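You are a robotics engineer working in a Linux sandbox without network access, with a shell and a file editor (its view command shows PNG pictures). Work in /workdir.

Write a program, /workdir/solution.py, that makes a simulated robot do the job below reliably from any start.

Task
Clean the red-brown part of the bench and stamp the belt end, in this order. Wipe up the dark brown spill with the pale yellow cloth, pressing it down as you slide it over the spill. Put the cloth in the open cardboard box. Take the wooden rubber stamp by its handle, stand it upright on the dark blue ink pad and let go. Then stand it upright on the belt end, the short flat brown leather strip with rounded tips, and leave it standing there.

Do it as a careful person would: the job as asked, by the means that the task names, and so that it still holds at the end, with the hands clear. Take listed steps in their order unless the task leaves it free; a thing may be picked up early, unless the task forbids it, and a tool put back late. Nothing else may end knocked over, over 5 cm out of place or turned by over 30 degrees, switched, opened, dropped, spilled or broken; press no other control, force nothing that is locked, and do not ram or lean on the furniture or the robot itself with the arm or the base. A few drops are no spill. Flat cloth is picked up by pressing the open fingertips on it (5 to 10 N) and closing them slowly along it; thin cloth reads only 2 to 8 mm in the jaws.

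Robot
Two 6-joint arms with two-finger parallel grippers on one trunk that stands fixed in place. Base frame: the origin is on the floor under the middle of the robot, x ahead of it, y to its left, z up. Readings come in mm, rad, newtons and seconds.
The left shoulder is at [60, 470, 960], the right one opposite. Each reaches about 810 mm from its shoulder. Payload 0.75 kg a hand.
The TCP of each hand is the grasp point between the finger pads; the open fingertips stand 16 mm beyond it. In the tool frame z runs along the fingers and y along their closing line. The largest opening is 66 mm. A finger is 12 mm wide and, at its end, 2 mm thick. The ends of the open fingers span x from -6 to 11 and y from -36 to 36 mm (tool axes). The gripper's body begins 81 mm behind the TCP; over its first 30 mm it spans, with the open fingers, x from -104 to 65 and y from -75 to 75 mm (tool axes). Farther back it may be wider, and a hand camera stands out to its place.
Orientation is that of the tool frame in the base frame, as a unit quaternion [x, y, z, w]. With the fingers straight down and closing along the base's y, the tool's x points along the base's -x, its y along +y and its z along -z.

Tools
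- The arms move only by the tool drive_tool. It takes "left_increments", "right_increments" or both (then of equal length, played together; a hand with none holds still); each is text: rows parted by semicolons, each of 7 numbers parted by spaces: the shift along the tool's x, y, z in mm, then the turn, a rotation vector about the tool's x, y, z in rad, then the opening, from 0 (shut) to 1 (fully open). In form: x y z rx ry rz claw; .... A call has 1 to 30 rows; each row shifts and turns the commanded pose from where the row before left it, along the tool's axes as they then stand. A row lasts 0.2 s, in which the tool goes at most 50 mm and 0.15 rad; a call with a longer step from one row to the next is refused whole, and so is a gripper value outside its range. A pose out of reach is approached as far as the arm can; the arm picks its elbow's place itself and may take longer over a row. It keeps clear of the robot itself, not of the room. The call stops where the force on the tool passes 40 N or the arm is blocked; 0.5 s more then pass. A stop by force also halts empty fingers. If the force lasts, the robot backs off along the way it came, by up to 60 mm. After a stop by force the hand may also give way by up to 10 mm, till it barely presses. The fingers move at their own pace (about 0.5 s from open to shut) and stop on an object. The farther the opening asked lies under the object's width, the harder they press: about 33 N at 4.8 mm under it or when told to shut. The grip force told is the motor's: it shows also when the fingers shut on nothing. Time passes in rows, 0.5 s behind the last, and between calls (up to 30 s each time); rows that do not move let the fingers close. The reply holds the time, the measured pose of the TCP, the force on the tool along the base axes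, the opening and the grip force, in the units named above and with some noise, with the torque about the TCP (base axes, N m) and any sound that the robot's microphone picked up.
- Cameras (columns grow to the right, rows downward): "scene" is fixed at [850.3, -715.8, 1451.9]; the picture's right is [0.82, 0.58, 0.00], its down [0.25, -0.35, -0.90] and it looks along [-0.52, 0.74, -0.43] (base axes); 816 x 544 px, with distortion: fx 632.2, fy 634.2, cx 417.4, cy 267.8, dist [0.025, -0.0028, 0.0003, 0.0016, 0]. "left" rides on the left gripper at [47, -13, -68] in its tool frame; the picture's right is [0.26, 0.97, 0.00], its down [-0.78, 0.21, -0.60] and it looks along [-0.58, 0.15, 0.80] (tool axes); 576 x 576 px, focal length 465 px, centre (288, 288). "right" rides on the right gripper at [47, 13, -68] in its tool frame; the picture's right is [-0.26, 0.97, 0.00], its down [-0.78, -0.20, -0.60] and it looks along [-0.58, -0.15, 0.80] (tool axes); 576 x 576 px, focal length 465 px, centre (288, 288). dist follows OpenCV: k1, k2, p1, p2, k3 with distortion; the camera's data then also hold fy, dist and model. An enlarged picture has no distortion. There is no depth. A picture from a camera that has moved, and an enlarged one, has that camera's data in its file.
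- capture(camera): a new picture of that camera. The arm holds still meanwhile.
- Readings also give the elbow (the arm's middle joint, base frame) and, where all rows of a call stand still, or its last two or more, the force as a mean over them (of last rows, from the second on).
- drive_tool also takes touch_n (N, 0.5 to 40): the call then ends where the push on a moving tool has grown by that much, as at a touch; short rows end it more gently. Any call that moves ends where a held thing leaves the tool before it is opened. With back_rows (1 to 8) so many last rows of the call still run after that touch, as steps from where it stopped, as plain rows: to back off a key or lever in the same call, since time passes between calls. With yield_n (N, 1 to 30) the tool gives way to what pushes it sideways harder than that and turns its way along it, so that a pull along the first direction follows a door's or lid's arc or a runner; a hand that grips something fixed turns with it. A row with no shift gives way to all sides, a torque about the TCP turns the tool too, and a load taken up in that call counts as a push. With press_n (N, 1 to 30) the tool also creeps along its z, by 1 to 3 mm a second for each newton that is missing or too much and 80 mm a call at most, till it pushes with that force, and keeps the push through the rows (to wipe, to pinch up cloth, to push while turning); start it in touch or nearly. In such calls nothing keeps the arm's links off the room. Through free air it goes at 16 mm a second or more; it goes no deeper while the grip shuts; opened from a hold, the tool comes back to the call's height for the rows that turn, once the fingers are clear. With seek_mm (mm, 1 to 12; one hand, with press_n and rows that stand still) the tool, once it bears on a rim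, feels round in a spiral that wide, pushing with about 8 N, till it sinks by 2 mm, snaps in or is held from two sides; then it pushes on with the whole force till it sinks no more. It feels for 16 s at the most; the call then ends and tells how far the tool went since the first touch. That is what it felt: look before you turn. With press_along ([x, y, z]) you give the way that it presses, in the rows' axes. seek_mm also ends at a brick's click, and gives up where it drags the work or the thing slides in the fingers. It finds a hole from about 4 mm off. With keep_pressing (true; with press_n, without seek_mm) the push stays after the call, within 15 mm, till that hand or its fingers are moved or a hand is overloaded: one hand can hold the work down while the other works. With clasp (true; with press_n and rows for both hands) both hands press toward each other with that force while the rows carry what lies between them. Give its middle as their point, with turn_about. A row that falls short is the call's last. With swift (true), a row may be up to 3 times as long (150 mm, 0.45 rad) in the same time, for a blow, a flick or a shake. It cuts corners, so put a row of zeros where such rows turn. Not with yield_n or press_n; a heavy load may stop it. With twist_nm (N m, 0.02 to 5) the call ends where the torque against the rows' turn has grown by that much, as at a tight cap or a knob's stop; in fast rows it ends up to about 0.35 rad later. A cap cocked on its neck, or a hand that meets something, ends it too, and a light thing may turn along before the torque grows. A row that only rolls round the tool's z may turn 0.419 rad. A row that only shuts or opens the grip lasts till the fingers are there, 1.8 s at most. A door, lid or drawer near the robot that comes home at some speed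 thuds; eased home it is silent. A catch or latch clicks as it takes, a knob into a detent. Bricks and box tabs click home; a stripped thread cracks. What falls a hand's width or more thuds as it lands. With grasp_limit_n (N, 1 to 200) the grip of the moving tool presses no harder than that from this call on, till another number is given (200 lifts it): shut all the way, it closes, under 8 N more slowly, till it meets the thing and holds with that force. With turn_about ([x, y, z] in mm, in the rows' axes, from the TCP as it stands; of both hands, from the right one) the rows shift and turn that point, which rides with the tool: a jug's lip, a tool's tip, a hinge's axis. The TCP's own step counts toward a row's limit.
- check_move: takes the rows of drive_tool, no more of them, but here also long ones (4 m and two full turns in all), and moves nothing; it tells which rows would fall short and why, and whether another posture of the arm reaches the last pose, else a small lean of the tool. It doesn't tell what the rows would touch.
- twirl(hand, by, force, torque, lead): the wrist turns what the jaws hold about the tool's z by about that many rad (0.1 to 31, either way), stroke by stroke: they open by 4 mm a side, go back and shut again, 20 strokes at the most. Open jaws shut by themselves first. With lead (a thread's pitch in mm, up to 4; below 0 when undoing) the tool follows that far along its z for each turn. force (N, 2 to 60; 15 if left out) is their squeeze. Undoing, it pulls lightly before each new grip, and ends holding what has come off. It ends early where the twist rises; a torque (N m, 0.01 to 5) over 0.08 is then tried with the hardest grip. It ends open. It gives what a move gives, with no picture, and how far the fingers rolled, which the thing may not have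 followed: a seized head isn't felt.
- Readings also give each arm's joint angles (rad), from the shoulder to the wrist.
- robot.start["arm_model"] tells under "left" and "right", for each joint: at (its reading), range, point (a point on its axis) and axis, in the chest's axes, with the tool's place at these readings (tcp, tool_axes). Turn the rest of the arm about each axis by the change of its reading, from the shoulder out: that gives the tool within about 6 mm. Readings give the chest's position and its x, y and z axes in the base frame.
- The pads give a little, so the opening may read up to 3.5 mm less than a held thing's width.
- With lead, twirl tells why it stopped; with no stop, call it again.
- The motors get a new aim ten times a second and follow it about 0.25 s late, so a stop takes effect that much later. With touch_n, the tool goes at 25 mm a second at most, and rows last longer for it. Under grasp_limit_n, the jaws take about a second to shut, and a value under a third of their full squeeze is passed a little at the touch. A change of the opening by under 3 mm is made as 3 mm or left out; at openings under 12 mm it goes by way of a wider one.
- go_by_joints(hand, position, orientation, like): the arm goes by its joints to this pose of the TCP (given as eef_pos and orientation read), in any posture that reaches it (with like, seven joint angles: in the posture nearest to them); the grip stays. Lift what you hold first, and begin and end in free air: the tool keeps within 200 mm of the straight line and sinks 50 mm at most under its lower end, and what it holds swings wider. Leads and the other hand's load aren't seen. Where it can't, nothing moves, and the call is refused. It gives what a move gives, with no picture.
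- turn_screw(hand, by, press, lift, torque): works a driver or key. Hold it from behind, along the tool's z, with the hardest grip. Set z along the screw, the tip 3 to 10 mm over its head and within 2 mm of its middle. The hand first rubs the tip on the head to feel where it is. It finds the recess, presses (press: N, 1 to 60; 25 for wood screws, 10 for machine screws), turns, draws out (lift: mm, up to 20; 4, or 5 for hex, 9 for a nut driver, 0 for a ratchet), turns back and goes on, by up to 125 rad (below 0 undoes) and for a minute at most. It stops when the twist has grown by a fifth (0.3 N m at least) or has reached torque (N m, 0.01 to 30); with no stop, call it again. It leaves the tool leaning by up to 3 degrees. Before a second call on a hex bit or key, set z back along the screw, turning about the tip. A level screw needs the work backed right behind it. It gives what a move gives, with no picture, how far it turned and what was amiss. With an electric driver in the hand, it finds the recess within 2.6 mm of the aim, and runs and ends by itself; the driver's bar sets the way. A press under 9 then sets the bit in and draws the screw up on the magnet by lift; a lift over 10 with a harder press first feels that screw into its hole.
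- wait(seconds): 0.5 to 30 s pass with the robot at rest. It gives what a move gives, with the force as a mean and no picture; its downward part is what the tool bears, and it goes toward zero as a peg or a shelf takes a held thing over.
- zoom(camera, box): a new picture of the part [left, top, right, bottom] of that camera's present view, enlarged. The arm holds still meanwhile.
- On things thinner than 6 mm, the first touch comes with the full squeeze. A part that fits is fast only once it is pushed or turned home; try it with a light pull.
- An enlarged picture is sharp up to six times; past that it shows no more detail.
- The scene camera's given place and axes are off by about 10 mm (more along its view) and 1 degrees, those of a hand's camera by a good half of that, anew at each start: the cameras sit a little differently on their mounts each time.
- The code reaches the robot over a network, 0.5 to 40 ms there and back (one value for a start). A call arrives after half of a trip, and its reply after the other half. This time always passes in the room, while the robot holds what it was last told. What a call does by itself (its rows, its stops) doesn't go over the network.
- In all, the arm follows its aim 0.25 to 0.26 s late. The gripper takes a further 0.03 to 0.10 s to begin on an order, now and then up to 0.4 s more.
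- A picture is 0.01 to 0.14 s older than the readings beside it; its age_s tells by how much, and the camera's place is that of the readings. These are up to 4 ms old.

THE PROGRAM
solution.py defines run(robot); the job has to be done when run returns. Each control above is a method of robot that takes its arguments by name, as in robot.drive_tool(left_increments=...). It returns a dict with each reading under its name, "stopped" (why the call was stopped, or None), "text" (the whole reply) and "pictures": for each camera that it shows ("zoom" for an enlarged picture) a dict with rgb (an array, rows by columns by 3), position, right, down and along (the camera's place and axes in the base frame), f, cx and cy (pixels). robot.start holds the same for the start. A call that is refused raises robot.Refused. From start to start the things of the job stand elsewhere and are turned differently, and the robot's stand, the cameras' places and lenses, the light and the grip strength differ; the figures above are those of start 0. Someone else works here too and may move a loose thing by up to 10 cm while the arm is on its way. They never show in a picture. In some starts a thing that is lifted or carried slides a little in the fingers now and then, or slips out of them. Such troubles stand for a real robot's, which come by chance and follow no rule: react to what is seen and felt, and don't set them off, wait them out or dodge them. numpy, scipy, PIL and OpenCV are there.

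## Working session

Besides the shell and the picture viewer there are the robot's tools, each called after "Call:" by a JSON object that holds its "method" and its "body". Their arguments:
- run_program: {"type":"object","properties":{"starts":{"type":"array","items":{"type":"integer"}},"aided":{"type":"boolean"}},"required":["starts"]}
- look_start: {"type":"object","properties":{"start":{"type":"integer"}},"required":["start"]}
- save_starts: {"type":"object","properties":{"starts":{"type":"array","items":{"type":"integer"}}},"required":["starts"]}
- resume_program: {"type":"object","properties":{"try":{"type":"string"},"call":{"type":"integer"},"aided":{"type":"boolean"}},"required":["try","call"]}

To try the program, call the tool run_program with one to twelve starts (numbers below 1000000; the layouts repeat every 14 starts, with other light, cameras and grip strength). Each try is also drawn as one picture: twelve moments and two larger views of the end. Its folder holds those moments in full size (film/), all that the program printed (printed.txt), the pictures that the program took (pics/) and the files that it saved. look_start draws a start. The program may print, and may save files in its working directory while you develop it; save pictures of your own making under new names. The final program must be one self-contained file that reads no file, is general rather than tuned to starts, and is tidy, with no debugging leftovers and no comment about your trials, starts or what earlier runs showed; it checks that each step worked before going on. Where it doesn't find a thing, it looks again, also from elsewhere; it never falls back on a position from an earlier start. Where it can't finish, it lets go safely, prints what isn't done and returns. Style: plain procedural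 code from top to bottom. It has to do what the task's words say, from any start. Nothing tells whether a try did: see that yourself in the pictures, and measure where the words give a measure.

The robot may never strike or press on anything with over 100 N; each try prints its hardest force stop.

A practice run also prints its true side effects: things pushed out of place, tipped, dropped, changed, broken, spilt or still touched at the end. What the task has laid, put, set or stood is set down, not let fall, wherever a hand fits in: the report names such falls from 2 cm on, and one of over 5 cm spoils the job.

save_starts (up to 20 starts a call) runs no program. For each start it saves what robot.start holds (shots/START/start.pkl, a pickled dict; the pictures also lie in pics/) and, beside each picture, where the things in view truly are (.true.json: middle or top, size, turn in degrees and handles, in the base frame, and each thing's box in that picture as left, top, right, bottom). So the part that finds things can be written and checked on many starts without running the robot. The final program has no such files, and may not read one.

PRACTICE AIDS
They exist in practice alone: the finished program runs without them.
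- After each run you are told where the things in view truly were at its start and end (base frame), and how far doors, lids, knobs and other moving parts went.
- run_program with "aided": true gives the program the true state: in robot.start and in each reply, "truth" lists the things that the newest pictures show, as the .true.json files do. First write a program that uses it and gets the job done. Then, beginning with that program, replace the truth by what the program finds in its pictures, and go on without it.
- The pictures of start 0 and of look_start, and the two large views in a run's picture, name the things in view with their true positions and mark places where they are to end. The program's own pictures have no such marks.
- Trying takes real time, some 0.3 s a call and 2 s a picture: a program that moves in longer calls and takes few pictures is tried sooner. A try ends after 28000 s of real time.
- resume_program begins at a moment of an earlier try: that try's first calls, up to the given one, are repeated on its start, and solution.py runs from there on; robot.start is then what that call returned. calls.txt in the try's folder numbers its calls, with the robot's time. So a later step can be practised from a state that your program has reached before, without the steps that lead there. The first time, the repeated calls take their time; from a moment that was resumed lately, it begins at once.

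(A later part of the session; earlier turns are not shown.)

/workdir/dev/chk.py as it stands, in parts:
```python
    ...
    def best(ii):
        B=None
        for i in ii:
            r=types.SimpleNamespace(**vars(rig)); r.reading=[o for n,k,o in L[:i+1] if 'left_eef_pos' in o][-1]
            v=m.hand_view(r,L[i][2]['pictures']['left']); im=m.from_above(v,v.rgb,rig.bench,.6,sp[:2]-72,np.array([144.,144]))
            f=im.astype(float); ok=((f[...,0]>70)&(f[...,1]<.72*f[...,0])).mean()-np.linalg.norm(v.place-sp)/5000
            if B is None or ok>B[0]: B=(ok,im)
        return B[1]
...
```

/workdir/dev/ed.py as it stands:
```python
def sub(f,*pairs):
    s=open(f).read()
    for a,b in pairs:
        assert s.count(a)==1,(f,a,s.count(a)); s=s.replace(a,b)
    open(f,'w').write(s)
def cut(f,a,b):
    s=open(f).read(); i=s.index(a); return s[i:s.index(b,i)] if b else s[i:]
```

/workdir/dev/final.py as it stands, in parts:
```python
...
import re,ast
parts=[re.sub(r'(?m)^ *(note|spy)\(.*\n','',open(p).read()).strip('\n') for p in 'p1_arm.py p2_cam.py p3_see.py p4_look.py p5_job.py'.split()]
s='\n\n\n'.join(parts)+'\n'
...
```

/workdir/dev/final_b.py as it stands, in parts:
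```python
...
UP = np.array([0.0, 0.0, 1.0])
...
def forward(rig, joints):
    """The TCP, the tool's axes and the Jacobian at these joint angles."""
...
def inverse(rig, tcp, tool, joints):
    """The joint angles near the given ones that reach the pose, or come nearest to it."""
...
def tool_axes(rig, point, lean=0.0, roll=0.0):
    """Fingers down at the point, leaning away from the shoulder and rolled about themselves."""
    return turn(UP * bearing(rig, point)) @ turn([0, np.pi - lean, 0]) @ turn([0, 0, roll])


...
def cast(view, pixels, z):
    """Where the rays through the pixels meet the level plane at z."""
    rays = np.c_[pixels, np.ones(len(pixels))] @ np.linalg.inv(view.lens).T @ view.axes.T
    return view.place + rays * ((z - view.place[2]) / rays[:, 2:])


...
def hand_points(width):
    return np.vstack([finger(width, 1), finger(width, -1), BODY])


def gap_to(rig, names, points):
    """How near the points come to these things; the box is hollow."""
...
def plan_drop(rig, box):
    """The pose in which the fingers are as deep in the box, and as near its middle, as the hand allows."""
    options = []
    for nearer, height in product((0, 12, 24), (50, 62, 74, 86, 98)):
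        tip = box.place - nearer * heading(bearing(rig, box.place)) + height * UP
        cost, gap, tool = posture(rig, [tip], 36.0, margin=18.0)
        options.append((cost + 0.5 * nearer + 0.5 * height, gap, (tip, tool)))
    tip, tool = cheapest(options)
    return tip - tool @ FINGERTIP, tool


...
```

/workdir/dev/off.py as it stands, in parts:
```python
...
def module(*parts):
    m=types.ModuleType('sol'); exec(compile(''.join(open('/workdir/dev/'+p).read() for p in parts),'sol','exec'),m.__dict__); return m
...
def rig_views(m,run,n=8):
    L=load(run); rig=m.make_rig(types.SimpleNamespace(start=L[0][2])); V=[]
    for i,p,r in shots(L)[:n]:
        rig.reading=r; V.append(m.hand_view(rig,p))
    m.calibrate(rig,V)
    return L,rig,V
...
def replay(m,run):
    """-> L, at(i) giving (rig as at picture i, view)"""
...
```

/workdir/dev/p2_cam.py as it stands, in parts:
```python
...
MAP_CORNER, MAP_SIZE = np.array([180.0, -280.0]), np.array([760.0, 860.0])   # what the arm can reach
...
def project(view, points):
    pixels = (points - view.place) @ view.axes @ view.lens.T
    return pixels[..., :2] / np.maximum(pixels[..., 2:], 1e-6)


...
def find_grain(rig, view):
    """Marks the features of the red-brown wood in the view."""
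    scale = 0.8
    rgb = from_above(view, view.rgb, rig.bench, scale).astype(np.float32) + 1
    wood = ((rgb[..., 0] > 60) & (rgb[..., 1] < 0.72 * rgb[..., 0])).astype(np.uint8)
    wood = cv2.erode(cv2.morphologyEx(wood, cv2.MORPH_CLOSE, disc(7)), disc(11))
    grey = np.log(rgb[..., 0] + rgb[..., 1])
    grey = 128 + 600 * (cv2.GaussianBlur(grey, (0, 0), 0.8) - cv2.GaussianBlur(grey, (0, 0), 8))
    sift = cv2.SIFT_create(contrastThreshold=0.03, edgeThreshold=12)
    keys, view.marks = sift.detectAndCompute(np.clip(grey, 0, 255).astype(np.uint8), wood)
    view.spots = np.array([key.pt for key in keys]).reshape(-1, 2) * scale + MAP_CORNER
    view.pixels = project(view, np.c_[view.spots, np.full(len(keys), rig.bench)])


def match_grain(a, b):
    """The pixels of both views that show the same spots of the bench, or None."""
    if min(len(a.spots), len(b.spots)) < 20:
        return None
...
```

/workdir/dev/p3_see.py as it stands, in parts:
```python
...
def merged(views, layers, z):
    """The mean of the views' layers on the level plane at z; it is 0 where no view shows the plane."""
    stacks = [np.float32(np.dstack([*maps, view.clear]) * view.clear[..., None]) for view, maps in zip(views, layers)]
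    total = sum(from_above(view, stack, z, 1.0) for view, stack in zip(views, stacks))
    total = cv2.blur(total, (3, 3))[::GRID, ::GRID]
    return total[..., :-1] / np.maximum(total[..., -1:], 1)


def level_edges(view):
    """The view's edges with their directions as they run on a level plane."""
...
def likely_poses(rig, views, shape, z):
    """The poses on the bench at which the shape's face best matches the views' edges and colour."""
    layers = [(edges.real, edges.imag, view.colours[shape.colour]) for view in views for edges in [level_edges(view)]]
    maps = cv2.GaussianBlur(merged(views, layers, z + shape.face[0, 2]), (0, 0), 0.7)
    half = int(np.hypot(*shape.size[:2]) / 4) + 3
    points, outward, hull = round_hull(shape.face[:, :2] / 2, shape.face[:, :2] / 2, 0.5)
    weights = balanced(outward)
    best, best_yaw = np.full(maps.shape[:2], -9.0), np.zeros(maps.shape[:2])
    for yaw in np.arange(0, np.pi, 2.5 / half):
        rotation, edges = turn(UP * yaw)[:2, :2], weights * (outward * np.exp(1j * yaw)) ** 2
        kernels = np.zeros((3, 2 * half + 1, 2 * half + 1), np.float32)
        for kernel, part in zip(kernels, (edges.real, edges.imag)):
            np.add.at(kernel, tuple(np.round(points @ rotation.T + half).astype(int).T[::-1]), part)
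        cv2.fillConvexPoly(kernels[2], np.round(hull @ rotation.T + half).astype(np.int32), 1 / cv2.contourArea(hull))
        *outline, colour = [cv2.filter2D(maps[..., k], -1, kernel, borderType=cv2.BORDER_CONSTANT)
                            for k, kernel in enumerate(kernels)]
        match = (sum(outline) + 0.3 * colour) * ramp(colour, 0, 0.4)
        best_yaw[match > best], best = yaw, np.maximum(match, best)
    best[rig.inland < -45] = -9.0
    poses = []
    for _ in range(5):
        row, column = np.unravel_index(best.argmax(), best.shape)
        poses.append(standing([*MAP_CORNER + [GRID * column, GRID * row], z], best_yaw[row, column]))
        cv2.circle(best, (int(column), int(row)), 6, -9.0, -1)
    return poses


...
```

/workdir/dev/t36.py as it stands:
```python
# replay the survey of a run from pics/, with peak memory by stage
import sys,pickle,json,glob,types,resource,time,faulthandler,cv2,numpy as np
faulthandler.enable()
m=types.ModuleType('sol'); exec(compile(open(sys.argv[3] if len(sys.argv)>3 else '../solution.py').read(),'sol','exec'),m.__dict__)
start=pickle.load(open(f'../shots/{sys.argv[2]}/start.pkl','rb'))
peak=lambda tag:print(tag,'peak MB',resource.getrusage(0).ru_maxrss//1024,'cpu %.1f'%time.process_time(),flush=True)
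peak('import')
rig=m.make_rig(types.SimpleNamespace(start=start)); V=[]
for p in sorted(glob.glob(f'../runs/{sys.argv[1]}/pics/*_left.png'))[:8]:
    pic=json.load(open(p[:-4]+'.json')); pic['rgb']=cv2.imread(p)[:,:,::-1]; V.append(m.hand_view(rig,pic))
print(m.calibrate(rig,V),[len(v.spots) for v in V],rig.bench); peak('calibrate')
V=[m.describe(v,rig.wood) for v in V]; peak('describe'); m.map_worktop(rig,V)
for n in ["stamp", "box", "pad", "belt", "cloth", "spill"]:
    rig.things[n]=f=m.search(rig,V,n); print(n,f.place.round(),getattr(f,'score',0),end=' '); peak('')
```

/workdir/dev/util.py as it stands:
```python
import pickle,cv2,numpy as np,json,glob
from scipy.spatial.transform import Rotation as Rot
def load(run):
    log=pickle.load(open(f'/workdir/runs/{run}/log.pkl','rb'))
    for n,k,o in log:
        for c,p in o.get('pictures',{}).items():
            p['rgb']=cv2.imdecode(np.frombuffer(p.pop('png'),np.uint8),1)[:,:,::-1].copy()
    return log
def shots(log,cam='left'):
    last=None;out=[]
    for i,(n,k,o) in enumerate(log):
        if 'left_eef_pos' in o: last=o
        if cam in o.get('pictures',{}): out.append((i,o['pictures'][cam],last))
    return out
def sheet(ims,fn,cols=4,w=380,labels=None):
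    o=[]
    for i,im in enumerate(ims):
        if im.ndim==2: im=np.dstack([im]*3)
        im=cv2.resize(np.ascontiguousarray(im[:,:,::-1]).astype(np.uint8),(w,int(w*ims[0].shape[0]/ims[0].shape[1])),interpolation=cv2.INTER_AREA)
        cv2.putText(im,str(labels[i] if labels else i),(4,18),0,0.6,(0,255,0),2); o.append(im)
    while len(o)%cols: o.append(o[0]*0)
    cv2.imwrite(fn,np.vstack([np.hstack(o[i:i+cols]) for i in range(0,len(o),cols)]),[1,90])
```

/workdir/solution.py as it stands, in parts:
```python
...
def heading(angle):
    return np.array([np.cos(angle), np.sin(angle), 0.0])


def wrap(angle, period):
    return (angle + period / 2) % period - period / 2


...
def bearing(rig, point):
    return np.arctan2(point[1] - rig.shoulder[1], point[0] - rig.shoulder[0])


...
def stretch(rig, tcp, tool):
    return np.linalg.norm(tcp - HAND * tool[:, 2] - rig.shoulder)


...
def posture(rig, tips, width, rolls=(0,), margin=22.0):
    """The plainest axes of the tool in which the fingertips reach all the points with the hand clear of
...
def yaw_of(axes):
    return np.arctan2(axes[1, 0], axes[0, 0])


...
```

View /workdir/dev/a.jpg

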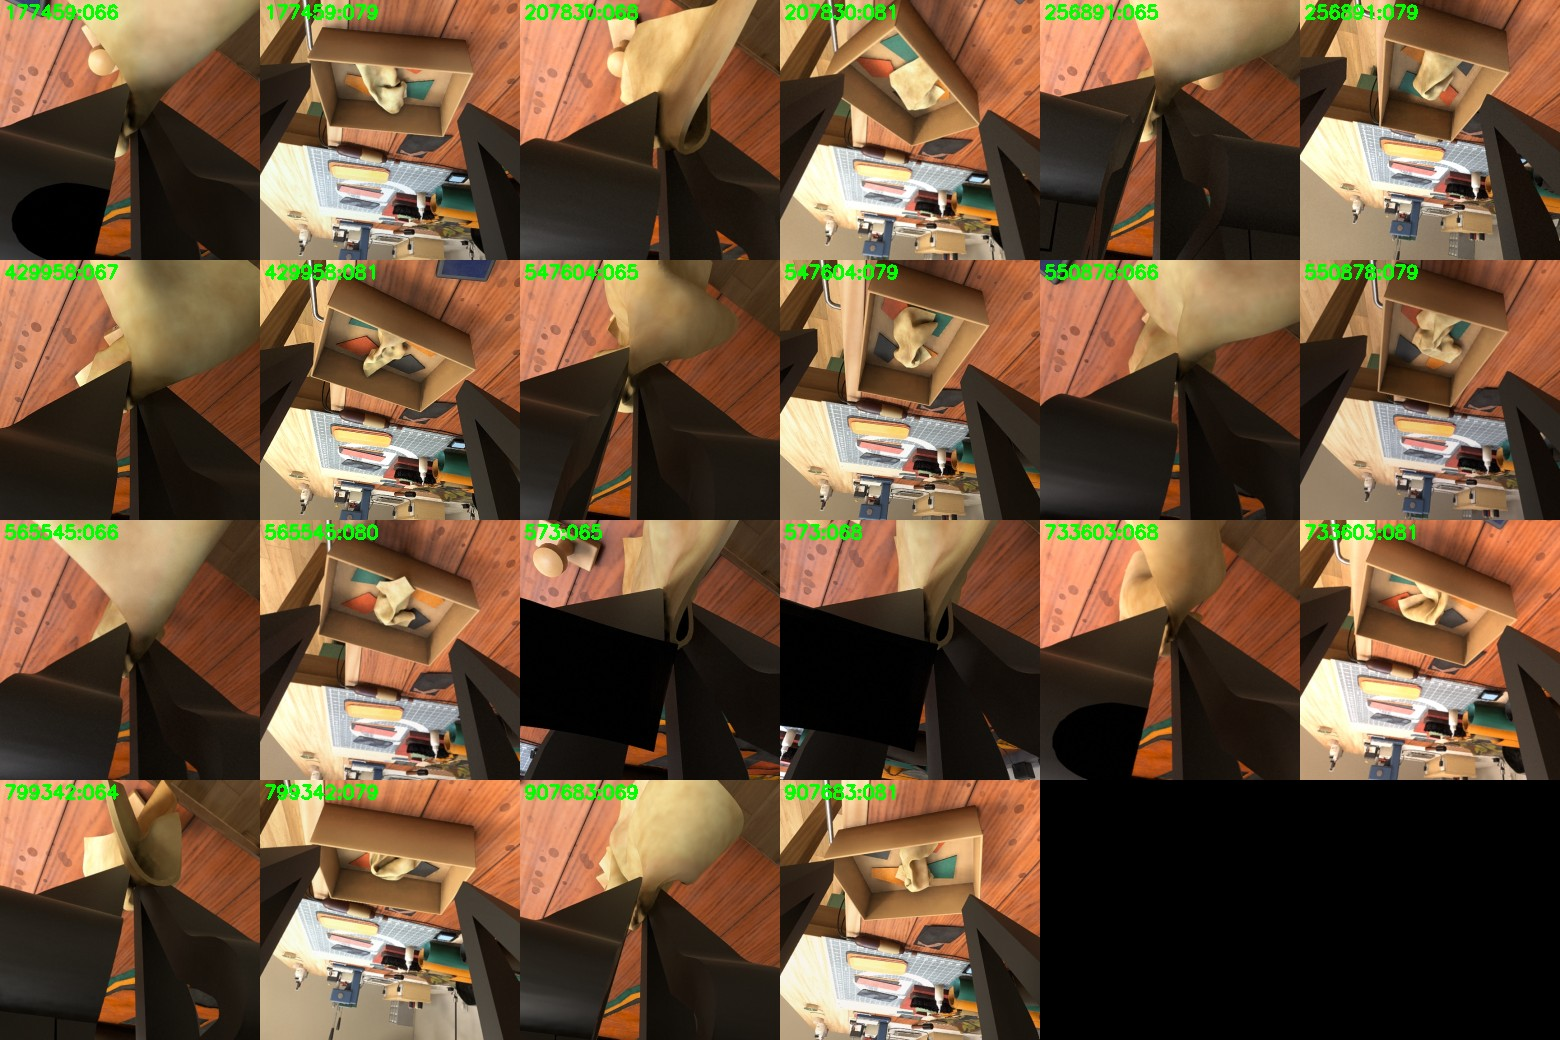

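```bash
cd /workdir/dev && cat t32.py && cat > e6.py <<'EOF'
from ed import *
sub('p2_cam.py',
('''    """Marks the features of the red-brown wood in the view."""
    scale = 0.8
''','''    """Marks the features of the red-brown wood in the view; going band by band saves much memory."""
    scale, band = 0.8, 270
'''),
('''    sift = cv2.SIFT_create(contrastThreshold=0.03, edgeThreshold=12)
    keys, view.marks = sift.detectAndCompute(np.clip(grey, 0, 255).astype(np.uint8), wood)
    view.spots = np.array([key.pt for key in keys]).reshape(-1, 2) * scale + MAP_CORNER
    view.pixels = project(view, np.c_[view.spots, np.full(len(keys), rig.bench)])
''','''    sift = cv2.SIFT_create(contrastThreshold=0.03, edgeThreshold=12)
    spots, marks = [], []
    for top in range(0, len(grey), band):
        keys, found = sift.detectAndCompute(np.uint8(grey[top:top + band].clip(0, 255)), wood[top:top + band])
        spots += [(key.pt[0], key.pt[1] + top) for key in keys]
        marks += list(found) if keys else []
    view.spots, view.marks = np.reshape(spots, (-1, 2)) * scale + MAP_CORNER, np.array(marks)
    view.pixels = project(view, np.c_[view.spots, np.full(len(spots), rig.bench)])
'''))
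sub('p3_see.py',
('''    stacks = [np.float32(np.dstack([*maps, view.clear]) * view.clear[..., None]) for view, maps in zip(views, layers)]
''','''    stacks = (np.float32(np.dstack([*maps, view.clear]) * view.clear[..., None]) for view, maps in zip(views, layers))
'''),
('''    layers = [(edges.real, edges.imag, view.colours[shape.colour]) for view in views for edges in [level_edges(view)]]
''','''    layers = ((edges.real, edges.imag, view.colours[shape.colour]) for view in views for edges in [level_edges(view)])
'''))
EOF
python e6.py; python final.py; python t36.py 024_start590886 590886
```

```text
# survey regression on logged runs: found poses, scores, runner-up
from off import *
import glob
m=module(*PARTS); m.note=lambda *a:0; out={}
for d in sorted(sum([glob.glob(f'../runs/{p}_start*') for p in sys.argv[2:]],[])):
    run=d[8:]; L,at=replay(m,run); ids=[i for i,e in enumerate(L) if 'left' in e[2].get('pictures',{}) and i>0][:8]
    rig=at(ids[7])[0]; T=rig.things; rig.things={}; V=[at(i)[1] for i in ids[:7]]; o=''
    for name in ['stamp','box','pad','belt']:
        C=[m.refit(rig,V,name,*p,least_colour=-1) for p in m.likely_poses(rig,V,m.SHAPES[name],rig.bench)]
        C=[c for c in C if c]; good=[c for c in C if np.linalg.norm(c.place-T[name].place)<6]; bad=[c for c in C if np.linalg.norm(c.place-T[name].place)>=6 and c.colour>.6]
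        g=m.best_of(good); b=m.best_of(bad); rig.things[name]=g
        o+=' %s %.2f/%.2f'%(name,g.score,g.colour)+(' (%.2f %d)'%(b.score*b.seen**.5,np.linalg.norm(b.place-T[name].place)) if b else '').ljust(11)
    print(run.ljust(16),o,flush=True)
1361 lines; long: []
unused top: ['run']
import peak MB 93 now 93 cpu 0.4
True [6073, 5874, 5276, 3349, 2516, 2898, 3647, 4610] 885.1152125976454
calibrate peak MB 227 now 210 cpu 5.0
describe peak MB 313 now 313 cpu 5.6
stamp [499. 400. 885.] 0.8743248137854784  peak MB 353 now 353 cpu 6.9
box [489.   1. 885.] 0.7390651838499762  peak MB 353 now 353 cpu 8.9
pad [371. 229. 885.] 0.8966857197087345  peak MB 353 now 353 cpu 10.2
belt [323. 117. 885.] 0.5609552568979048  peak MB 353 now 353 cpu 11.6
cloth [700. 267. 885.] 0  peak MB 353 now 354 cpu 11.8
spill [528. 226. 885.] 0  peak MB 353 now 354 cpu 12.0
```

```bash
cd /workdir/dev && cat > t38.py <<'EOF'
# calibration old vs new build on logged surveys
from off import *
A,B=module('final_b.py'),module('../solution.py')
for d in sorted(glob.glob('../runs/01[56]_start*')):
    out=[]
    for m in (A,B):
        L,rig,V=rig_views(m,d[8:]); j=m.inverse(rig,np.array([450,200,940.]),m.tool_axes(rig,np.array([450,200,940.])),rig.home) if m is A else j
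        out.append((rig.wood is not None,rig.bench,m.forward(rig,j+rig.offsets)[0]-[0,0,rig.bench],m.cast(V[2],np.array([[288.,200]]),rig.bench)[0]))
    print(d[8:].ljust(17),out[0][0],out[1][0],'%.1f %.1f'%(out[0][1],out[1][1]),out[1][2]-out[0][2],(out[1][3]-out[0][3])[:2],flush=True)
EOF
python t38.py
```

```text
015_start43       True True 888.0 887.8 [ 0.04 -0.19  0.  ] [-0.14 -0.16]
015_start44       True True 886.5 886.4 [ 0.04 -0.1   0.14] [ 0.04 -0.09]
015_start45       True True 884.5 884.1 [-0.08  0.03 -0.  ] [-0.09  0.03]
015_start47       True True 883.4 883.9 [ 0.11 -0.1  -0.05] [-0.05  0.04]
015_start48       True True 884.5 884.3 [-0.03  0.01  0.14] [ 0.06 -0.07]
015_start54       True True 887.7 888.1 [ 0.   -0.03 -0.06] [-0.13  0.08]
015_start55       True True 885.4 885.6 [-0.02  0.02 -0.07] [-0.12  0.16]
015_start69       True True 884.5 885.0 [ 0.07 -0.02 -0.11] [-0.08  0.1 ]
015_start83       True True 885.6 885.3 [-0.06  0.03  0.08] [ 0.08 -0.1 ]
015_start97       True True 883.5 883.3 [-0.05  0.02 -0.01] [ 0.   -0.01]
016_start1001     True True 884.3 884.3 [-0.04 -0.    0.02] [ 0.   -0.05]
016_start123456   True True 885.5 885.7 [-0.    0.02  0.05] [0.05 0.01]
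016_start2002     True True 884.4 884.2 [ 0.01 -0.03  0.07] [ 0.07 -0.05]
016_start3004     True True 884.9 885.0 [ 0.05 -0.02 -0.01] [-0.02  0.07]
016_start345679   True True 886.4 885.9 [ 0.01 -0.02  0.11] [ 0.14 -0.1 ]
016_start4007     True True 885.7 885.7 [ 0.04 -0.03  0.02] [ 0.05 -0.02]
016_start5011     True True 885.6 885.6 [-0.05  0.01 -0.05] [-0.03 -0.01]
016_start60013    True True 883.8 883.8 [-0.04  0.04 -0.11] [-0.09  0.07]
016_start70019    True True 885.7 885.8 [-0.   -0.   -0.01] [-0.04  0.02]
016_start777777   True True 883.9 883.5 [-0.03  0.01  0.1 ] [ 0.06 -0.06]
016_start81234    True True 883.3 883.1 [-0.02  0.02  0.01] [0.04 0.  ]
016_start999331   True True 885.6 885.4 [-0.07  0.03  0.04] [-0.   -0.04]
```

```bash
cd /workdir/dev && cat > t39.py <<'EOF'
from off import *
from itertools import product
m=module('../solution.py')
seen=set()
for d in sorted(glob.glob('../runs/01[56]_start*')):
    s=int(d.split('start')[1])
    if s%14 in seen: continue
    seen.add(s%14)
    L,at=replay(m,d[8:]); ids=[i for i,e in enumerate(L) if 'left' in e[2].get('pictures',{}) and i>0]
    rig=at(ids[8])[0]; box=rig.things['box']; o=''
    for opts,base in (((0,12,24),0),((-18,-6,6,24),-18)):
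        t=time.time(); best=[]
        for nearer,height in product(opts,(50,62,74,86,98)):
            tip=box.place-nearer*m.heading(m.bearing(rig,box.place))+height*m.UP
            cost,gap,tool=m.posture(rig,[tip],36.0,margin=18.0)
            best.append((cost+.5*nearer+.5*height,gap,nearer,height,tool,tip))
        c,gap,n,h,tool,tip=min(best,key=lambda b:b[0])
        o+=' | nearer %3d h %d gap %.0f lean %.0f stretch %.0f t %.1f'%(n,h,gap,np.degrees(np.arccos(-tool[2,2])),m.stretch(rig,tip-tool@m.FINGERTIP,tool),time.time()-t)
    print(s%14,'r %.0f rel yaw %.0f'%(np.linalg.norm((box.place-rig.shoulder)[:2]),np.degrees(m.wrap(m.yaw_of(box.axes)-m.bearing(rig,box.place),np.pi))),o,flush=True)
EOF
python t39.py; python - <<'EOF'
import cv2
im=cv2.imread('/workdir/runs/024_start565545/pics/080_left.png')[30:330,120:500]
cv2.imwrite('/workdir/dev/a.jpg',cv2.resize(im,None,fx=2.5,fy=2.5,interpolation=cv2.INTER_CUBIC))
EOF
```

```text
1 r 626 rel yaw 85  | nearer   0 h 50 gap 26 lean 24 stretch 569 t 0.0 | nearer -18 h 50 gap 19 lean 27 stretch 575 t 0.1
2 r 634 rel yaw -55  | nearer   0 h 50 gap 19 lean 27 stretch 565 t 0.0 | nearer -18 h 50 gap 19 lean 27 stretch 582 t 0.1
3 r 693 rel yaw 82  | nearer   0 h 62 gap 18 lean 42 stretch 571 t 0.1 | nearer   6 h 62 gap 20 lean 39 stretch 575 t 0.1
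5 r 740 rel yaw 0  | nearer  24 h 74 gap 21 lean 48 stretch 576 t 0.1 | nearer -18 h 98 gap 17 lean 63 stretch 580 t 0.1
6 r 708 rel yaw -0  | nearer  24 h 62 gap 20 lean 39 stretch 572 t 0.1 | nearer -18 h 74 gap 17 lean 51 stretch 576 t 0.1
12 r 759 rel yaw -82  | nearer   0 h 86 gap 18 lean 63 stretch 580 t 0.1 | nearer   6 h 86 gap 19 lean 63 stretch 574 t 0.1
13 r 712 rel yaw 6  | nearer  24 h 62 gap 20 lean 39 stretch 577 t 0.1 | nearer -18 h 74 gap 17 lean 51 stretch 581 t 0.1
7 r 650 rel yaw -63  | nearer   0 h 50 gap 20 lean 27 stretch 579 t 0.1 | nearer -18 h 62 gap 22 lean 33 stretch 578 t 0.1
4 r 680 rel yaw 79  | nearer   0 h 62 gap 20 lean 39 stretch 569 t 0.1 | nearer -18 h 74 gap 20 lean 42 stretch 579 t 0.1
0 r 700 rel yaw 53  | nearer   0 h 74 gap 20 lean 42 stretch 580 t 0.1 | nearer -18 h 62 gap 17 lean 45 stretch 591 t 0.2
8 r 689 rel yaw -2  | nearer   0 h 62 gap 19 lean 36 stretch 588 t 0.1 | nearer -18 h 50 gap 18 lean 39 stretch 591 t 0.1
9 r 677 rel yaw -79  | nearer   0 h 50 gap 18 lean 33 stretch 583 t 0.1 | nearer  -6 h 62 gap 19 lean 39 stretch 571 t 0.1
11 r 706 rel yaw 79  | nearer   0 h 62 gap 18 lean 45 stretch 580 t 0.1 | nearer  -6 h 74 gap 18 lean 45 stretch 582 t 0.2
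```

View /workdir/dev/a.jpg

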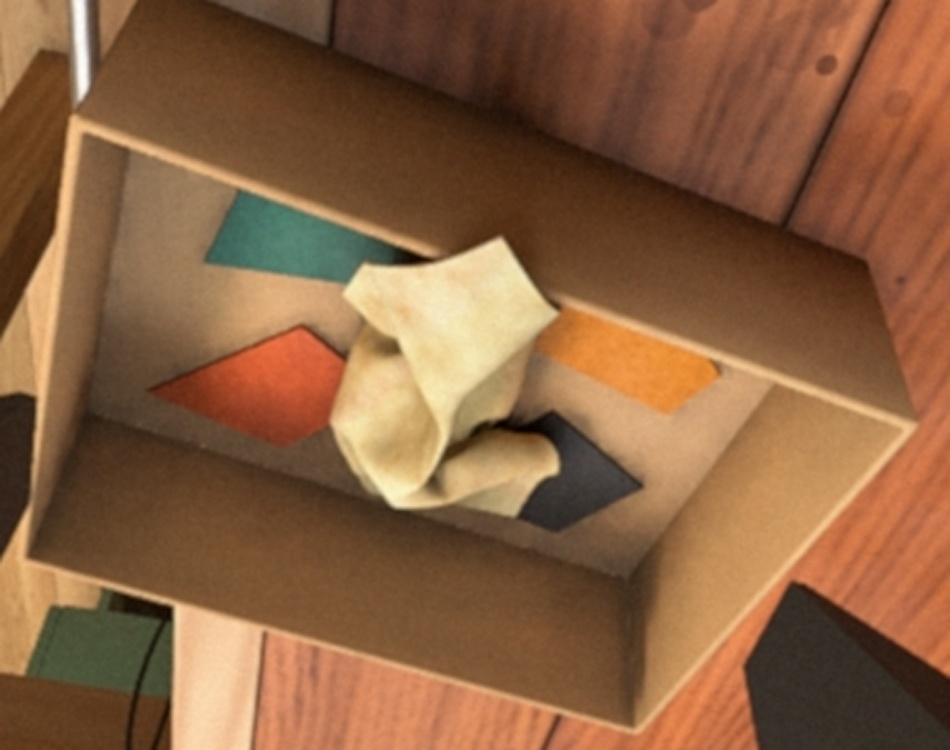

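```bash
cd /workdir/dev && cat > e7.py <<'EOF'
from ed import *
sub('p5_job.py',
('''    """The pose in which the fingers are as deep in the box, and as near its middle, as the hand allows."""
    options = []
    for nearer, height in product((0, 12, 24), (50, 62, 74, 86, 98)):
        tip = box.place - nearer * heading(bearing(rig, box.place)) + height * UP
''','''    """The pose in which the fingers are as deep in the box as the hand allows, a little past its middle
    because the cloth trails toward the robot."""
    options, outward, across = [], heading(bearing(rig, box.place)), box.axes[:, 1]
    for nearer, height in product((0, 12, 24), (50, 62, 74, 86, 98)):
        tip = box.place + 18 * (across @ outward) * across - nearer * outward + height * UP
'''))
EOF
python e7.py; python final.py; cp ../solution.py final_c.py; cat > t40.py <<'EOF'
from off import *
A,B=module('final_b.py'),module('../solution.py')
seen=set()
for d in sorted(glob.glob('../runs/01[356]_start*')):
    s=int(d.split('start')[1])
    if s%14 in seen: continue
    seen.add(s%14)
    L,at=replay(A,d[8:]); ids=[i for i,e in enumerate(L) if 'left' in e[2].get('pictures',{}) and i>0]
    rig=at(ids[8])[0]; box=rig.things['box']; o=''
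    for m in (A,B):
        tcp,tool=m.plan_drop(rig,box); tip=tcp+tool@m.FINGERTIP
        o+=' | out %4.0f h %d gap %.0f lean %.0f stretch %.0f'%((tip-box.place)@m.heading(m.bearing(rig,box.place)),tip[2]-box.place[2],m.gap_to(rig,['box'],tcp+m.hand_points(36.)@tool.T),np.degrees(np.arccos(-tool[2,2])),m.stretch(rig,tcp,tool))
    print('%2d'%(s%14),o,flush=True)
EOF
python t40.py
```

```text
1362 lines; long: []
unused top: ['run']
 1  | out    0 h 50 gap 26 lean 24 stretch 569 | out   18 h 50 gap 19 lean 27 stretch 575
 2  | out   -0 h 50 gap 19 lean 27 stretch 565 | out   12 h 50 gap 19 lean 27 stretch 577
 3  | out    0 h 62 gap 18 lean 42 stretch 571 | out   -6 h 62 gap 20 lean 39 stretch 575
 4  | out   -0 h 62 gap 20 lean 39 stretch 569 | out   17 h 74 gap 20 lean 42 stretch 578
 5  | out  -24 h 74 gap 21 lean 48 stretch 577 | out  -24 h 74 gap 21 lean 48 stretch 577
 6  | out  -24 h 62 gap 20 lean 39 stretch 573 | out  -24 h 62 gap 20 lean 39 stretch 573
12  | out    0 h 86 gap 18 lean 63 stretch 580 | out   -6 h 86 gap 19 lean 63 stretch 573
13  | out  -24 h 62 gap 20 lean 39 stretch 577 | out  -24 h 62 gap 20 lean 39 stretch 577
 7  | out    0 h 50 gap 20 lean 27 stretch 579 | out   14 h 62 gap 22 lean 33 stretch 574
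 0  | out    0 h 74 gap 20 lean 42 stretch 580 | out   12 h 74 gap 17 lean 45 stretch 582
 8  | out    0 h 62 gap 19 lean 36 stretch 588 | out    0 h 62 gap 19 lean 36 stretch 588
 9  | out    0 h 50 gap 18 lean 33 stretch 583 | out    5 h 62 gap 19 lean 39 stretch 570
11  | out    0 h 62 gap 18 lean 45 stretch 580 | out    5 h 74 gap 19 lean 45 stretch 582
```

Call:
{"method": "run_program", "body": {"starts": [443530,740051,782878,840825,542080,509083,281052,631851,691366,278815,654184,31675]}}

```text
start 443530: the program ran to its end; ended at 191 s after 122 calls; force stops 0; side effects: none; picture: runs/026_start443530/film.png
truly, at the start (base frame, mm): polishing cloth middle [701.0, 259.0, 886.0], its own corners [[600.0, 256.0, 886.0], [702.0, 163.0, 886.0], [798.0, 261.0, 888.0], [697.0, 354.0, 886.0]], 100% lying open; offcut box middle [484.0, -34.0, 920.0], turned 40.0 degrees; rubber stamp middle [605.0, 343.0, 924.0], turned -66.0 degrees; ink pad middle [417.0, 266.0, 892.0], turned 86.0 degrees; belt end blank middle [325.0, 113.0, 887.0], turned -45.0 degrees; small leather offcut middle [499.0, 19.0, 890.0], turned 36.0 degrees; small leather offcut middle [430.0, -38.0, 890.0], turned 57.0 degrees
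truly, at the end (base frame, mm): polishing cloth middle [486.0, -32.0, 906.0], its own corners [[468.0, 14.0, 890.0], [468.0, -58.0, 890.0], [518.0, -61.0, 892.0], [451.0, -45.0, 894.0]], 26% lying open; offcut box middle [484.0, -34.0, 920.0], turned 40.0 degrees; rubber stamp middle [325.0, 114.0, 928.0], turned -45.0 degrees; ink pad middle [417.0, 266.0, 892.0], turned 86.0 degrees; belt end blank middle [325.0, 113.0, 887.0], turned -45.0 degrees
truly, parts that move: sanding drum turns from 0 (shut) to 360 (open) degrees: 0 at the start, 0 to 0 on the way, 0 at the end; rotary tool switch slides from 0 (shut) to 7 (open) mm: 0 at the start, 0 to 0 on the way, 0 at the end
The job is done.

start 740051: the program ran to its end; ended at 193 s after 124 calls; force stops 0; side effects: none; picture: runs/026_start740051/film.png
truly, at the start (base frame, mm): polishing cloth middle [701.0, 259.0, 886.0], its own corners [[600.0, 256.0, 886.0], [702.0, 163.0, 886.0], [798.0, 261.0, 888.0], [697.0, 354.0, 886.0]], 100% lying open; offcut box middle [555.0, -33.0, 920.0], turned -146.0 degrees; rubber stamp middle [538.0, 332.0, 924.0], turned 43.0 degrees; ink pad middle [422.0, 286.0, 892.0], turned 89.0 degrees; belt end blank middle [325.0, 113.0, 887.0], turned -45.0 degrees
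truly, at the end (base frame, mm): polishing cloth middle [548.0, -47.0, 903.0], its own corners [[474.0, -13.0, 892.0], [550.0, -69.0, 892.0], [599.0, -30.0, 898.0], [528.0, -27.0, 893.0]], 35% lying open; offcut box middle [555.0, -33.0, 920.0], turned -146.0 degrees; rubber stamp middle [325.0, 113.0, 928.0], turned 135.0 degrees; ink pad middle [422.0, 286.0, 892.0], turned 90.0 degrees; belt end blank middle [325.0, 113.0, 887.0], turned -45.0 degrees
truly, parts that move: sanding drum turns from 0 (shut) to 360 (open) degrees: 0 at the start, 0 to 0 on the way, 0 at the end; rotary tool switch slides from 0 (shut) to 7 (open) mm: 0 at the start, 0 to 0 on the way, 0 at the end
The job is done.

start 782878: the program ran to its end; ended at 195 s after 128 calls; force stops 0; side effects: none; picture: runs/026_start782878/film.png
truly, at the start (base frame, mm): polishing cloth middle [736.0, 224.0, 886.0], its own corners [[636.0, 221.0, 886.0], [737.0, 128.0, 886.0], [833.0, 226.0, 888.0], [732.0, 319.0, 886.0]], 100% lying open; offcut box middle [605.0, -55.0, 920.0], turned 55.0 degrees; rubber stamp middle [547.0, 354.0, 924.0], turned -154.0 degrees; ink pad middle [441.0, 130.0, 892.0], turned -35.0 degrees; belt end blank middle [361.0, 78.0, 887.0], turned -45.0 degrees
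truly, at the end (base frame, mm): polishing cloth middle [600.0, -48.0, 906.0], its own corners [[564.0, -13.0, 890.0], [626.0, -91.0, 897.0], [596.0, 7.0, 899.0], [586.0, -50.0, 896.0]], 33% lying open; offcut box middle [605.0, -55.0, 920.0], turned 55.0 degrees; rubber stamp middle [359.0, 78.0, 928.0], turned -45.0 degrees; ink pad middle [441.0, 130.0, 892.0], turned -35.0 degrees; belt end blank middle [361.0, 78.0, 887.0], turned -45.0 degrees
truly, parts that move: sanding drum turns from 0 (shut) to 360 (open) degrees: 0 at the start, 0 to 0 on the way, 0 at the end; rotary tool switch slides from 0 (shut) to 7 (open) mm: 0 at the start, 0 to 0 on the way, 0 at the end
The job is done.

start 840825: the program ran to its end; ended at 210 s after 128 calls; force stops 0; side effects: none; picture: runs/026_start840825/film.png
truly, at the start (base frame, mm): polishing cloth middle [736.0, 224.0, 886.0], its own corners [[636.0, 221.0, 886.0], [737.0, 128.0, 886.0], [833.0, 226.0, 888.0], [732.0, 319.0, 886.0]], 100% lying open; offcut box middle [558.0, -35.0, 920.0], turned -39.0 degrees; rubber stamp middle [504.0, 251.0, 924.0], turned -132.0 degrees; ink pad middle [448.0, 120.0, 892.0], turned 117.0 degrees; belt end blank middle [361.0, 78.0, 887.0], turned -45.0 degrees
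truly, at the end (base frame, mm): polishing cloth middle [543.0, -19.0, 909.0], its own corners [[491.0, 22.0, 890.0], [558.0, -68.0, 891.0], [555.0, -19.0, 892.0], [555.0, 5.0, 892.0]], 29% lying open; offcut box middle [558.0, -35.0, 920.0], turned -39.0 degrees; rubber stamp middle [361.0, 79.0, 928.0], turned -45.0 degrees; ink pad middle [448.0, 120.0, 892.0], turned 117.0 degrees; belt end blank middle [361.0, 78.0, 887.0], turned -45.0 degrees
truly, parts that move: sanding drum turns from 0 (shut) to 360 (open) degrees: 0 at the start, 0 to 0 on the way, 0 at the end; rotary tool switch slides from 0 (shut) to 7 (open) mm: 0 at the start, 0 to 0 on the way, 0 at the end
The job is done.

start 542080: the program ran to its end; ended at 215 s after 131 calls; force stops 0; side effects: none; picture: runs/026_start542080/film.png
truly, at the start (base frame, mm): polishing cloth middle [736.0, 224.0, 886.0], its own corners [[636.0, 221.0, 886.0], [737.0, 128.0, 886.0], [833.0, 226.0, 888.0], [732.0, 319.0, 886.0]], 100% lying open; offcut box middle [536.0, -48.0, 920.0], turned 6.0 degrees; rubber stamp middle [542.0, 310.0, 924.0], turned 172.0 degrees; ink pad middle [452.0, 128.0, 892.0], turned 24.0 degrees; belt end blank middle [361.0, 78.0, 887.0], turned -45.0 degrees
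truly, at the end (base frame, mm): polishing cloth middle [544.0, -67.0, 913.0], its own corners [[500.0, -7.0, 892.0], [533.0, -101.0, 900.0], [530.0, -115.0, 935.0], [522.0, -53.0, 890.0]], 27% lying open; offcut box middle [536.0, -48.0, 920.0], turned 6.0 degrees; rubber stamp middle [361.0, 79.0, 928.0], turned 135.0 degrees; ink pad middle [452.0, 128.0, 892.0], turned 24.0 degrees; belt end blank middle [361.0, 78.0, 887.0], turned -45.0 degrees
truly, parts that move: sanding drum turns from 0 (shut) to 360 (open) degrees: 0 at the start, 0 to 0 on the way, 0 at the end; rotary tool switch slides from 0 (shut) to 7 (open) mm: 0 at the start, 0 to 0 on the way, 0 at the end
The job is done.

start 509083: the program ran to its end; ended at 192 s after 123 calls; force stops 0; side effects: none; picture: runs/026_start509083/film.png
truly, at the start (base frame, mm): polishing cloth middle [701.0, 259.0, 886.0], its own corners [[600.0, 256.0, 886.0], [702.0, 163.0, 886.0], [798.0, 261.0, 888.0], [697.0, 354.0, 886.0]], 100% lying open; offcut box middle [466.0, -12.0, 920.0], turned 35.0 degrees; rubber stamp middle [576.0, 348.0, 924.0], turned 41.0 degrees; ink pad middle [392.0, 206.0, 892.0], turned -70.0 degrees; belt end blank middle [325.0, 113.0, 887.0], turned -45.0 degrees; small leather offcut middle [412.0, -12.0, 890.0], turned 52.0 degrees
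truly, at the end (base frame, mm): polishing cloth middle [473.0, -21.0, 906.0], its own corners [[450.0, 54.0, 890.0], [484.0, -19.0, 892.0], [529.0, -34.0, 895.0], [477.0, -17.0, 894.0]], 35% lying open; offcut box middle [466.0, -12.0, 920.0], turned 35.0 degrees; rubber stamp middle [324.0, 114.0, 928.0], turned 135.0 degrees; ink pad middle [392.0, 206.0, 892.0], turned -70.0 degrees; belt end blank middle [325.0, 113.0, 887.0], turned -45.0 degrees
truly, parts that move: sanding drum turns from 0 (shut) to 360 (open) degrees: 0 at the start, 0 to 0 on the way, 0 at the end; rotary tool switch slides from 0 (shut) to 7 (open) mm: 0 at the start, 0 to 0 on the way, 0 at the end
The job is done.

start 281052: the program ran to its end; ended at 280 s after 184 calls; force stops 0; side effects: none; picture: runs/026_start281052/film.png
truly, at the start (base frame, mm): polishing cloth middle [701.0, 259.0, 886.0], its own corners [[600.0, 256.0, 886.0], [702.0, 163.0, 886.0], [798.0, 261.0, 888.0], [697.0, 354.0, 886.0]], 100% lying open; offcut box middle [489.0, -6.0, 920.0], turned -103.0 degrees; rubber stamp middle [503.0, 394.0, 924.0], turned -25.0 degrees; ink pad middle [373.0, 225.0, 892.0], turned -72.0 degrees; belt end blank middle [325.0, 113.0, 887.0], turned -45.0 degrees; small leather offcut middle [448.0, -44.0, 890.0], turned -101.0 degrees; small leather offcut middle [509.0, -58.0, 890.0], turned -107.0 degrees
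truly, at the end (base frame, mm): polishing cloth middle [502.0, 0.0, 908.0], its own corners [[452.0, -2.0, 890.0], [507.0, -11.0, 894.0], [539.0, 11.0, 893.0], [484.0, 17.0, 890.0]], 26% lying open; offcut box middle [489.0, -6.0, 920.0], turned -103.0 degrees; rubber stamp middle [327.0, 112.0, 928.0], turned -45.0 degrees; ink pad middle [373.0, 225.0, 892.0], turned -72.0 degrees; belt end blank middle [325.0, 113.0, 887.0], turned -45.0 degrees
truly, parts that move: sanding drum turns from 0 (shut) to 360 (open) degrees: 0 at the start, 0 to 0 on the way, 0 at the end; rotary tool switch slides from 0 (shut) to 7 (open) mm: 0 at the start, 0 to 0 on the way, 0 at the end
The job is done.

start 631851: the program ran to its end; ended at 199 s after 123 calls; force stops 0; side effects: none; picture: runs/026_start631851/film.png
truly, at the start (base frame, mm): polishing cloth middle [701.0, 259.0, 886.0], its own corners [[600.0, 256.0, 886.0], [702.0, 163.0, 886.0], [798.0, 261.0, 888.0], [697.0, 354.0, 886.0]], 100% lying open; offcut box middle [549.0, -21.0, 920.0], turned 38.0 degrees; rubber stamp middle [576.0, 297.0, 924.0], turned 156.0 degrees; ink pad middle [445.0, 124.0, 892.0], turned -56.0 degrees; belt end blank middle [325.0, 113.0, 887.0], turned -45.0 degrees; small leather offcut middle [495.0, -23.0, 890.0], turned 54.0 degrees
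truly, at the end (base frame, mm): polishing cloth middle [549.0, -14.0, 903.0], its own corners [[489.0, 16.0, 892.0], [560.0, -47.0, 891.0], [581.0, -7.0, 890.0], [530.0, 38.0, 900.0]], 31% lying open; offcut box middle [549.0, -21.0, 920.0], turned 37.0 degrees; rubber stamp middle [327.0, 112.0, 928.0], turned 135.0 degrees; ink pad middle [445.0, 124.0, 892.0], turned -56.0 degrees; belt end blank middle [325.0, 113.0, 887.0], turned -45.0 degrees
truly, parts that move: sanding drum turns from 0 (shut) to 360 (open) degrees: 0 at the start, 0 to 0 on the way, 0 at the end; rotary tool switch slides from 0 (shut) to 7 (open) mm: 0 at the start, 0 to 0 on the way, 0 at the end
The job is done.

start 691366: the program ran to its end; ended at 198 s after 132 calls; force stops 0; side effects: none; picture: runs/026_start691366/film.png
truly, at the start (base frame, mm): polishing cloth middle [701.0, 259.0, 886.0], its own corners [[600.0, 256.0, 886.0], [702.0, 163.0, 886.0], [798.0, 261.0, 888.0], [697.0, 354.0, 886.0]], 100% lying open; offcut box middle [515.0, -28.0, 920.0], turned 33.0 degrees; rubber stamp middle [549.0, 356.0, 924.0], turned -73.0 degrees; ink pad middle [432.0, 125.0, 892.0], turned -35.0 degrees; belt end blank middle [325.0, 113.0, 887.0], turned -45.0 degrees
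truly, at the end (base frame, mm): polishing cloth middle [535.0, -27.0, 905.0], its own corners [[458.0, -6.0, 891.0], [531.0, -66.0, 894.0], [609.0, -34.0, 890.0], [525.0, -23.0, 890.0]], 35% lying open; offcut box middle [515.0, -28.0, 920.0], turned 33.0 degrees; rubber stamp middle [324.0, 115.0, 928.0], turned -45.0 degrees; ink pad middle [432.0, 125.0, 892.0], turned -35.0 degrees; belt end blank middle [325.0, 113.0, 887.0], turned -45.0 degrees
truly, parts that move: sanding drum turns from 0 (shut) to 360 (open) degrees: 0 at the start, 0 to 0 on the way, 0 at the end; rotary tool switch slides from 0 (shut) to 7 (open) mm: 0 at the start, 0 to 0 on the way, 0 at the end
The job is done.

start 278815: the program ran to its end; ended at 194 s after 123 calls; force stops 0; side effects: none; picture: runs/026_start278815/film.png
truly, at the start (base frame, mm): polishing cloth middle [701.0, 259.0, 886.0], its own corners [[600.0, 256.0, 886.0], [702.0, 163.0, 886.0], [798.0, 261.0, 888.0], [697.0, 354.0, 886.0]], 100% lying open; offcut box middle [559.0, -85.0, 920.0], turned 132.0 degrees; rubber stamp middle [539.0, 410.0, 924.0], turned 146.0 degrees; ink pad middle [448.0, 107.0, 892.0], turned 138.0 degrees; belt end blank middle [325.0, 113.0, 887.0], turned -45.0 degrees
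truly, at the end (base frame, mm): polishing cloth middle [553.0, -63.0, 902.0], its own corners [[506.0, -2.0, 890.0], [547.0, -92.0, 890.0], [603.0, -57.0, 895.0], [518.0, -48.0, 890.0]], 37% lying open; offcut box middle [559.0, -85.0, 920.0], turned 132.0 degrees; rubber stamp middle [325.0, 112.0, 928.0], turned 135.0 degrees; ink pad middle [448.0, 107.0, 892.0], turned 138.0 degrees; belt end blank middle [325.0, 113.0, 887.0], turned -45.0 degrees
truly, parts that move: sanding drum turns from 0 (shut) to 360 (open) degrees: 0 at the start, 0 to 0 on the way, 0 at the end; rotary tool switch slides from 0 (shut) to 7 (open) mm: 0 at the start, 0 to 0 on the way, 0 at the end
The job is done.

start 654184: the program ran to its end; ended at 355 s after 260 calls; force stops 0; side effects: none; picture: runs/026_start654184/film.png
truly, at the start (base frame, mm): polishing cloth middle [701.0, 259.0, 886.0], its own corners [[600.0, 256.0, 886.0], [702.0, 163.0, 886.0], [798.0, 261.0, 888.0], [697.0, 354.0, 886.0]], 100% lying open; offcut box middle [512.0, -76.0, 920.0], turned -51.0 degrees; rubber stamp middle [515.0, 364.0, 924.0], turned -60.0 degrees; ink pad middle [413.0, 264.0, 892.0], turned 123.0 degrees; belt end blank middle [325.0, 113.0, 887.0], turned -45.0 degrees
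truly, at the end (base frame, mm): polishing cloth middle [702.0, 266.0, 904.0], its own corners [[627.0, 286.0, 886.0], [723.0, 253.0, 891.0], [770.0, 278.0, 891.0], [695.0, 281.0, 886.0]], 28% lying open; offcut box middle [512.0, -76.0, 920.0], turned -51.0 degrees; rubber stamp middle [515.0, 364.0, 924.0], turned -60.0 degrees; ink pad middle [413.0, 264.0, 892.0], turned 123.0 degrees; belt end blank middle [325.0, 113.0, 887.0], turned -45.0 degrees
truly, parts that move: sanding drum turns from 0 (shut) to 360 (open) degrees: 0 at the start, 0 to 0 on the way, 0 at the end; rotary tool switch slides from 0 (shut) to 7 (open) mm: 0 at the start, 0 to 0 on the way, 0 at the end
Stopped: the cloth can't be picked up. Not done: put the cloth in the box; stand the stamp on the ink pad; stand the stamp on the belt end.

start 31675: the program ran to its end; ended at 199 s after 133 calls; force stops 0; side effects: none; picture: runs/026_start31675/film.png
truly, at the start (base frame, mm): polishing cloth middle [701.0, 259.0, 886.0], its own corners [[600.0, 256.0, 886.0], [702.0, 163.0, 886.0], [798.0, 261.0, 888.0], [697.0, 354.0, 886.0]], 100% lying open; offcut box middle [510.0, -6.0, 920.0], turned -109.0 degrees; rubber stamp middle [564.0, 316.0, 924.0], turned -73.0 degrees; ink pad middle [394.0, 258.0, 892.0], turned -69.0 degrees; belt end blank middle [325.0, 113.0, 887.0], turned -45.0 degrees; small leather offcut middle [465.0, -39.0, 890.0], turned -108.0 degrees
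truly, at the end (base frame, mm): polishing cloth middle [529.0, -16.0, 906.0], its own corners [[522.0, 59.0, 890.0], [521.0, -4.0, 891.0], [551.0, -75.0, 892.0], [529.0, 8.0, 893.0]], 29% lying open; offcut box middle [510.0, -6.0, 920.0], turned -109.0 degrees; rubber stamp middle [325.0, 112.0, 928.0], turned -44.0 degrees; ink pad middle [394.0, 258.0, 892.0], turned -69.0 degrees; belt end blank middle [325.0, 113.0, 887.0], turned -45.0 degrees
truly, parts that move: sanding drum turns from 0 (shut) to 360 (open) degrees: 0 at the start, 0 to 0 on the way, 0 at the end; rotary tool switch slides from 0 (shut) to 7 (open) mm: 0 at the start, 0 to 0 on the way, 0 at the end
The job is done.
```

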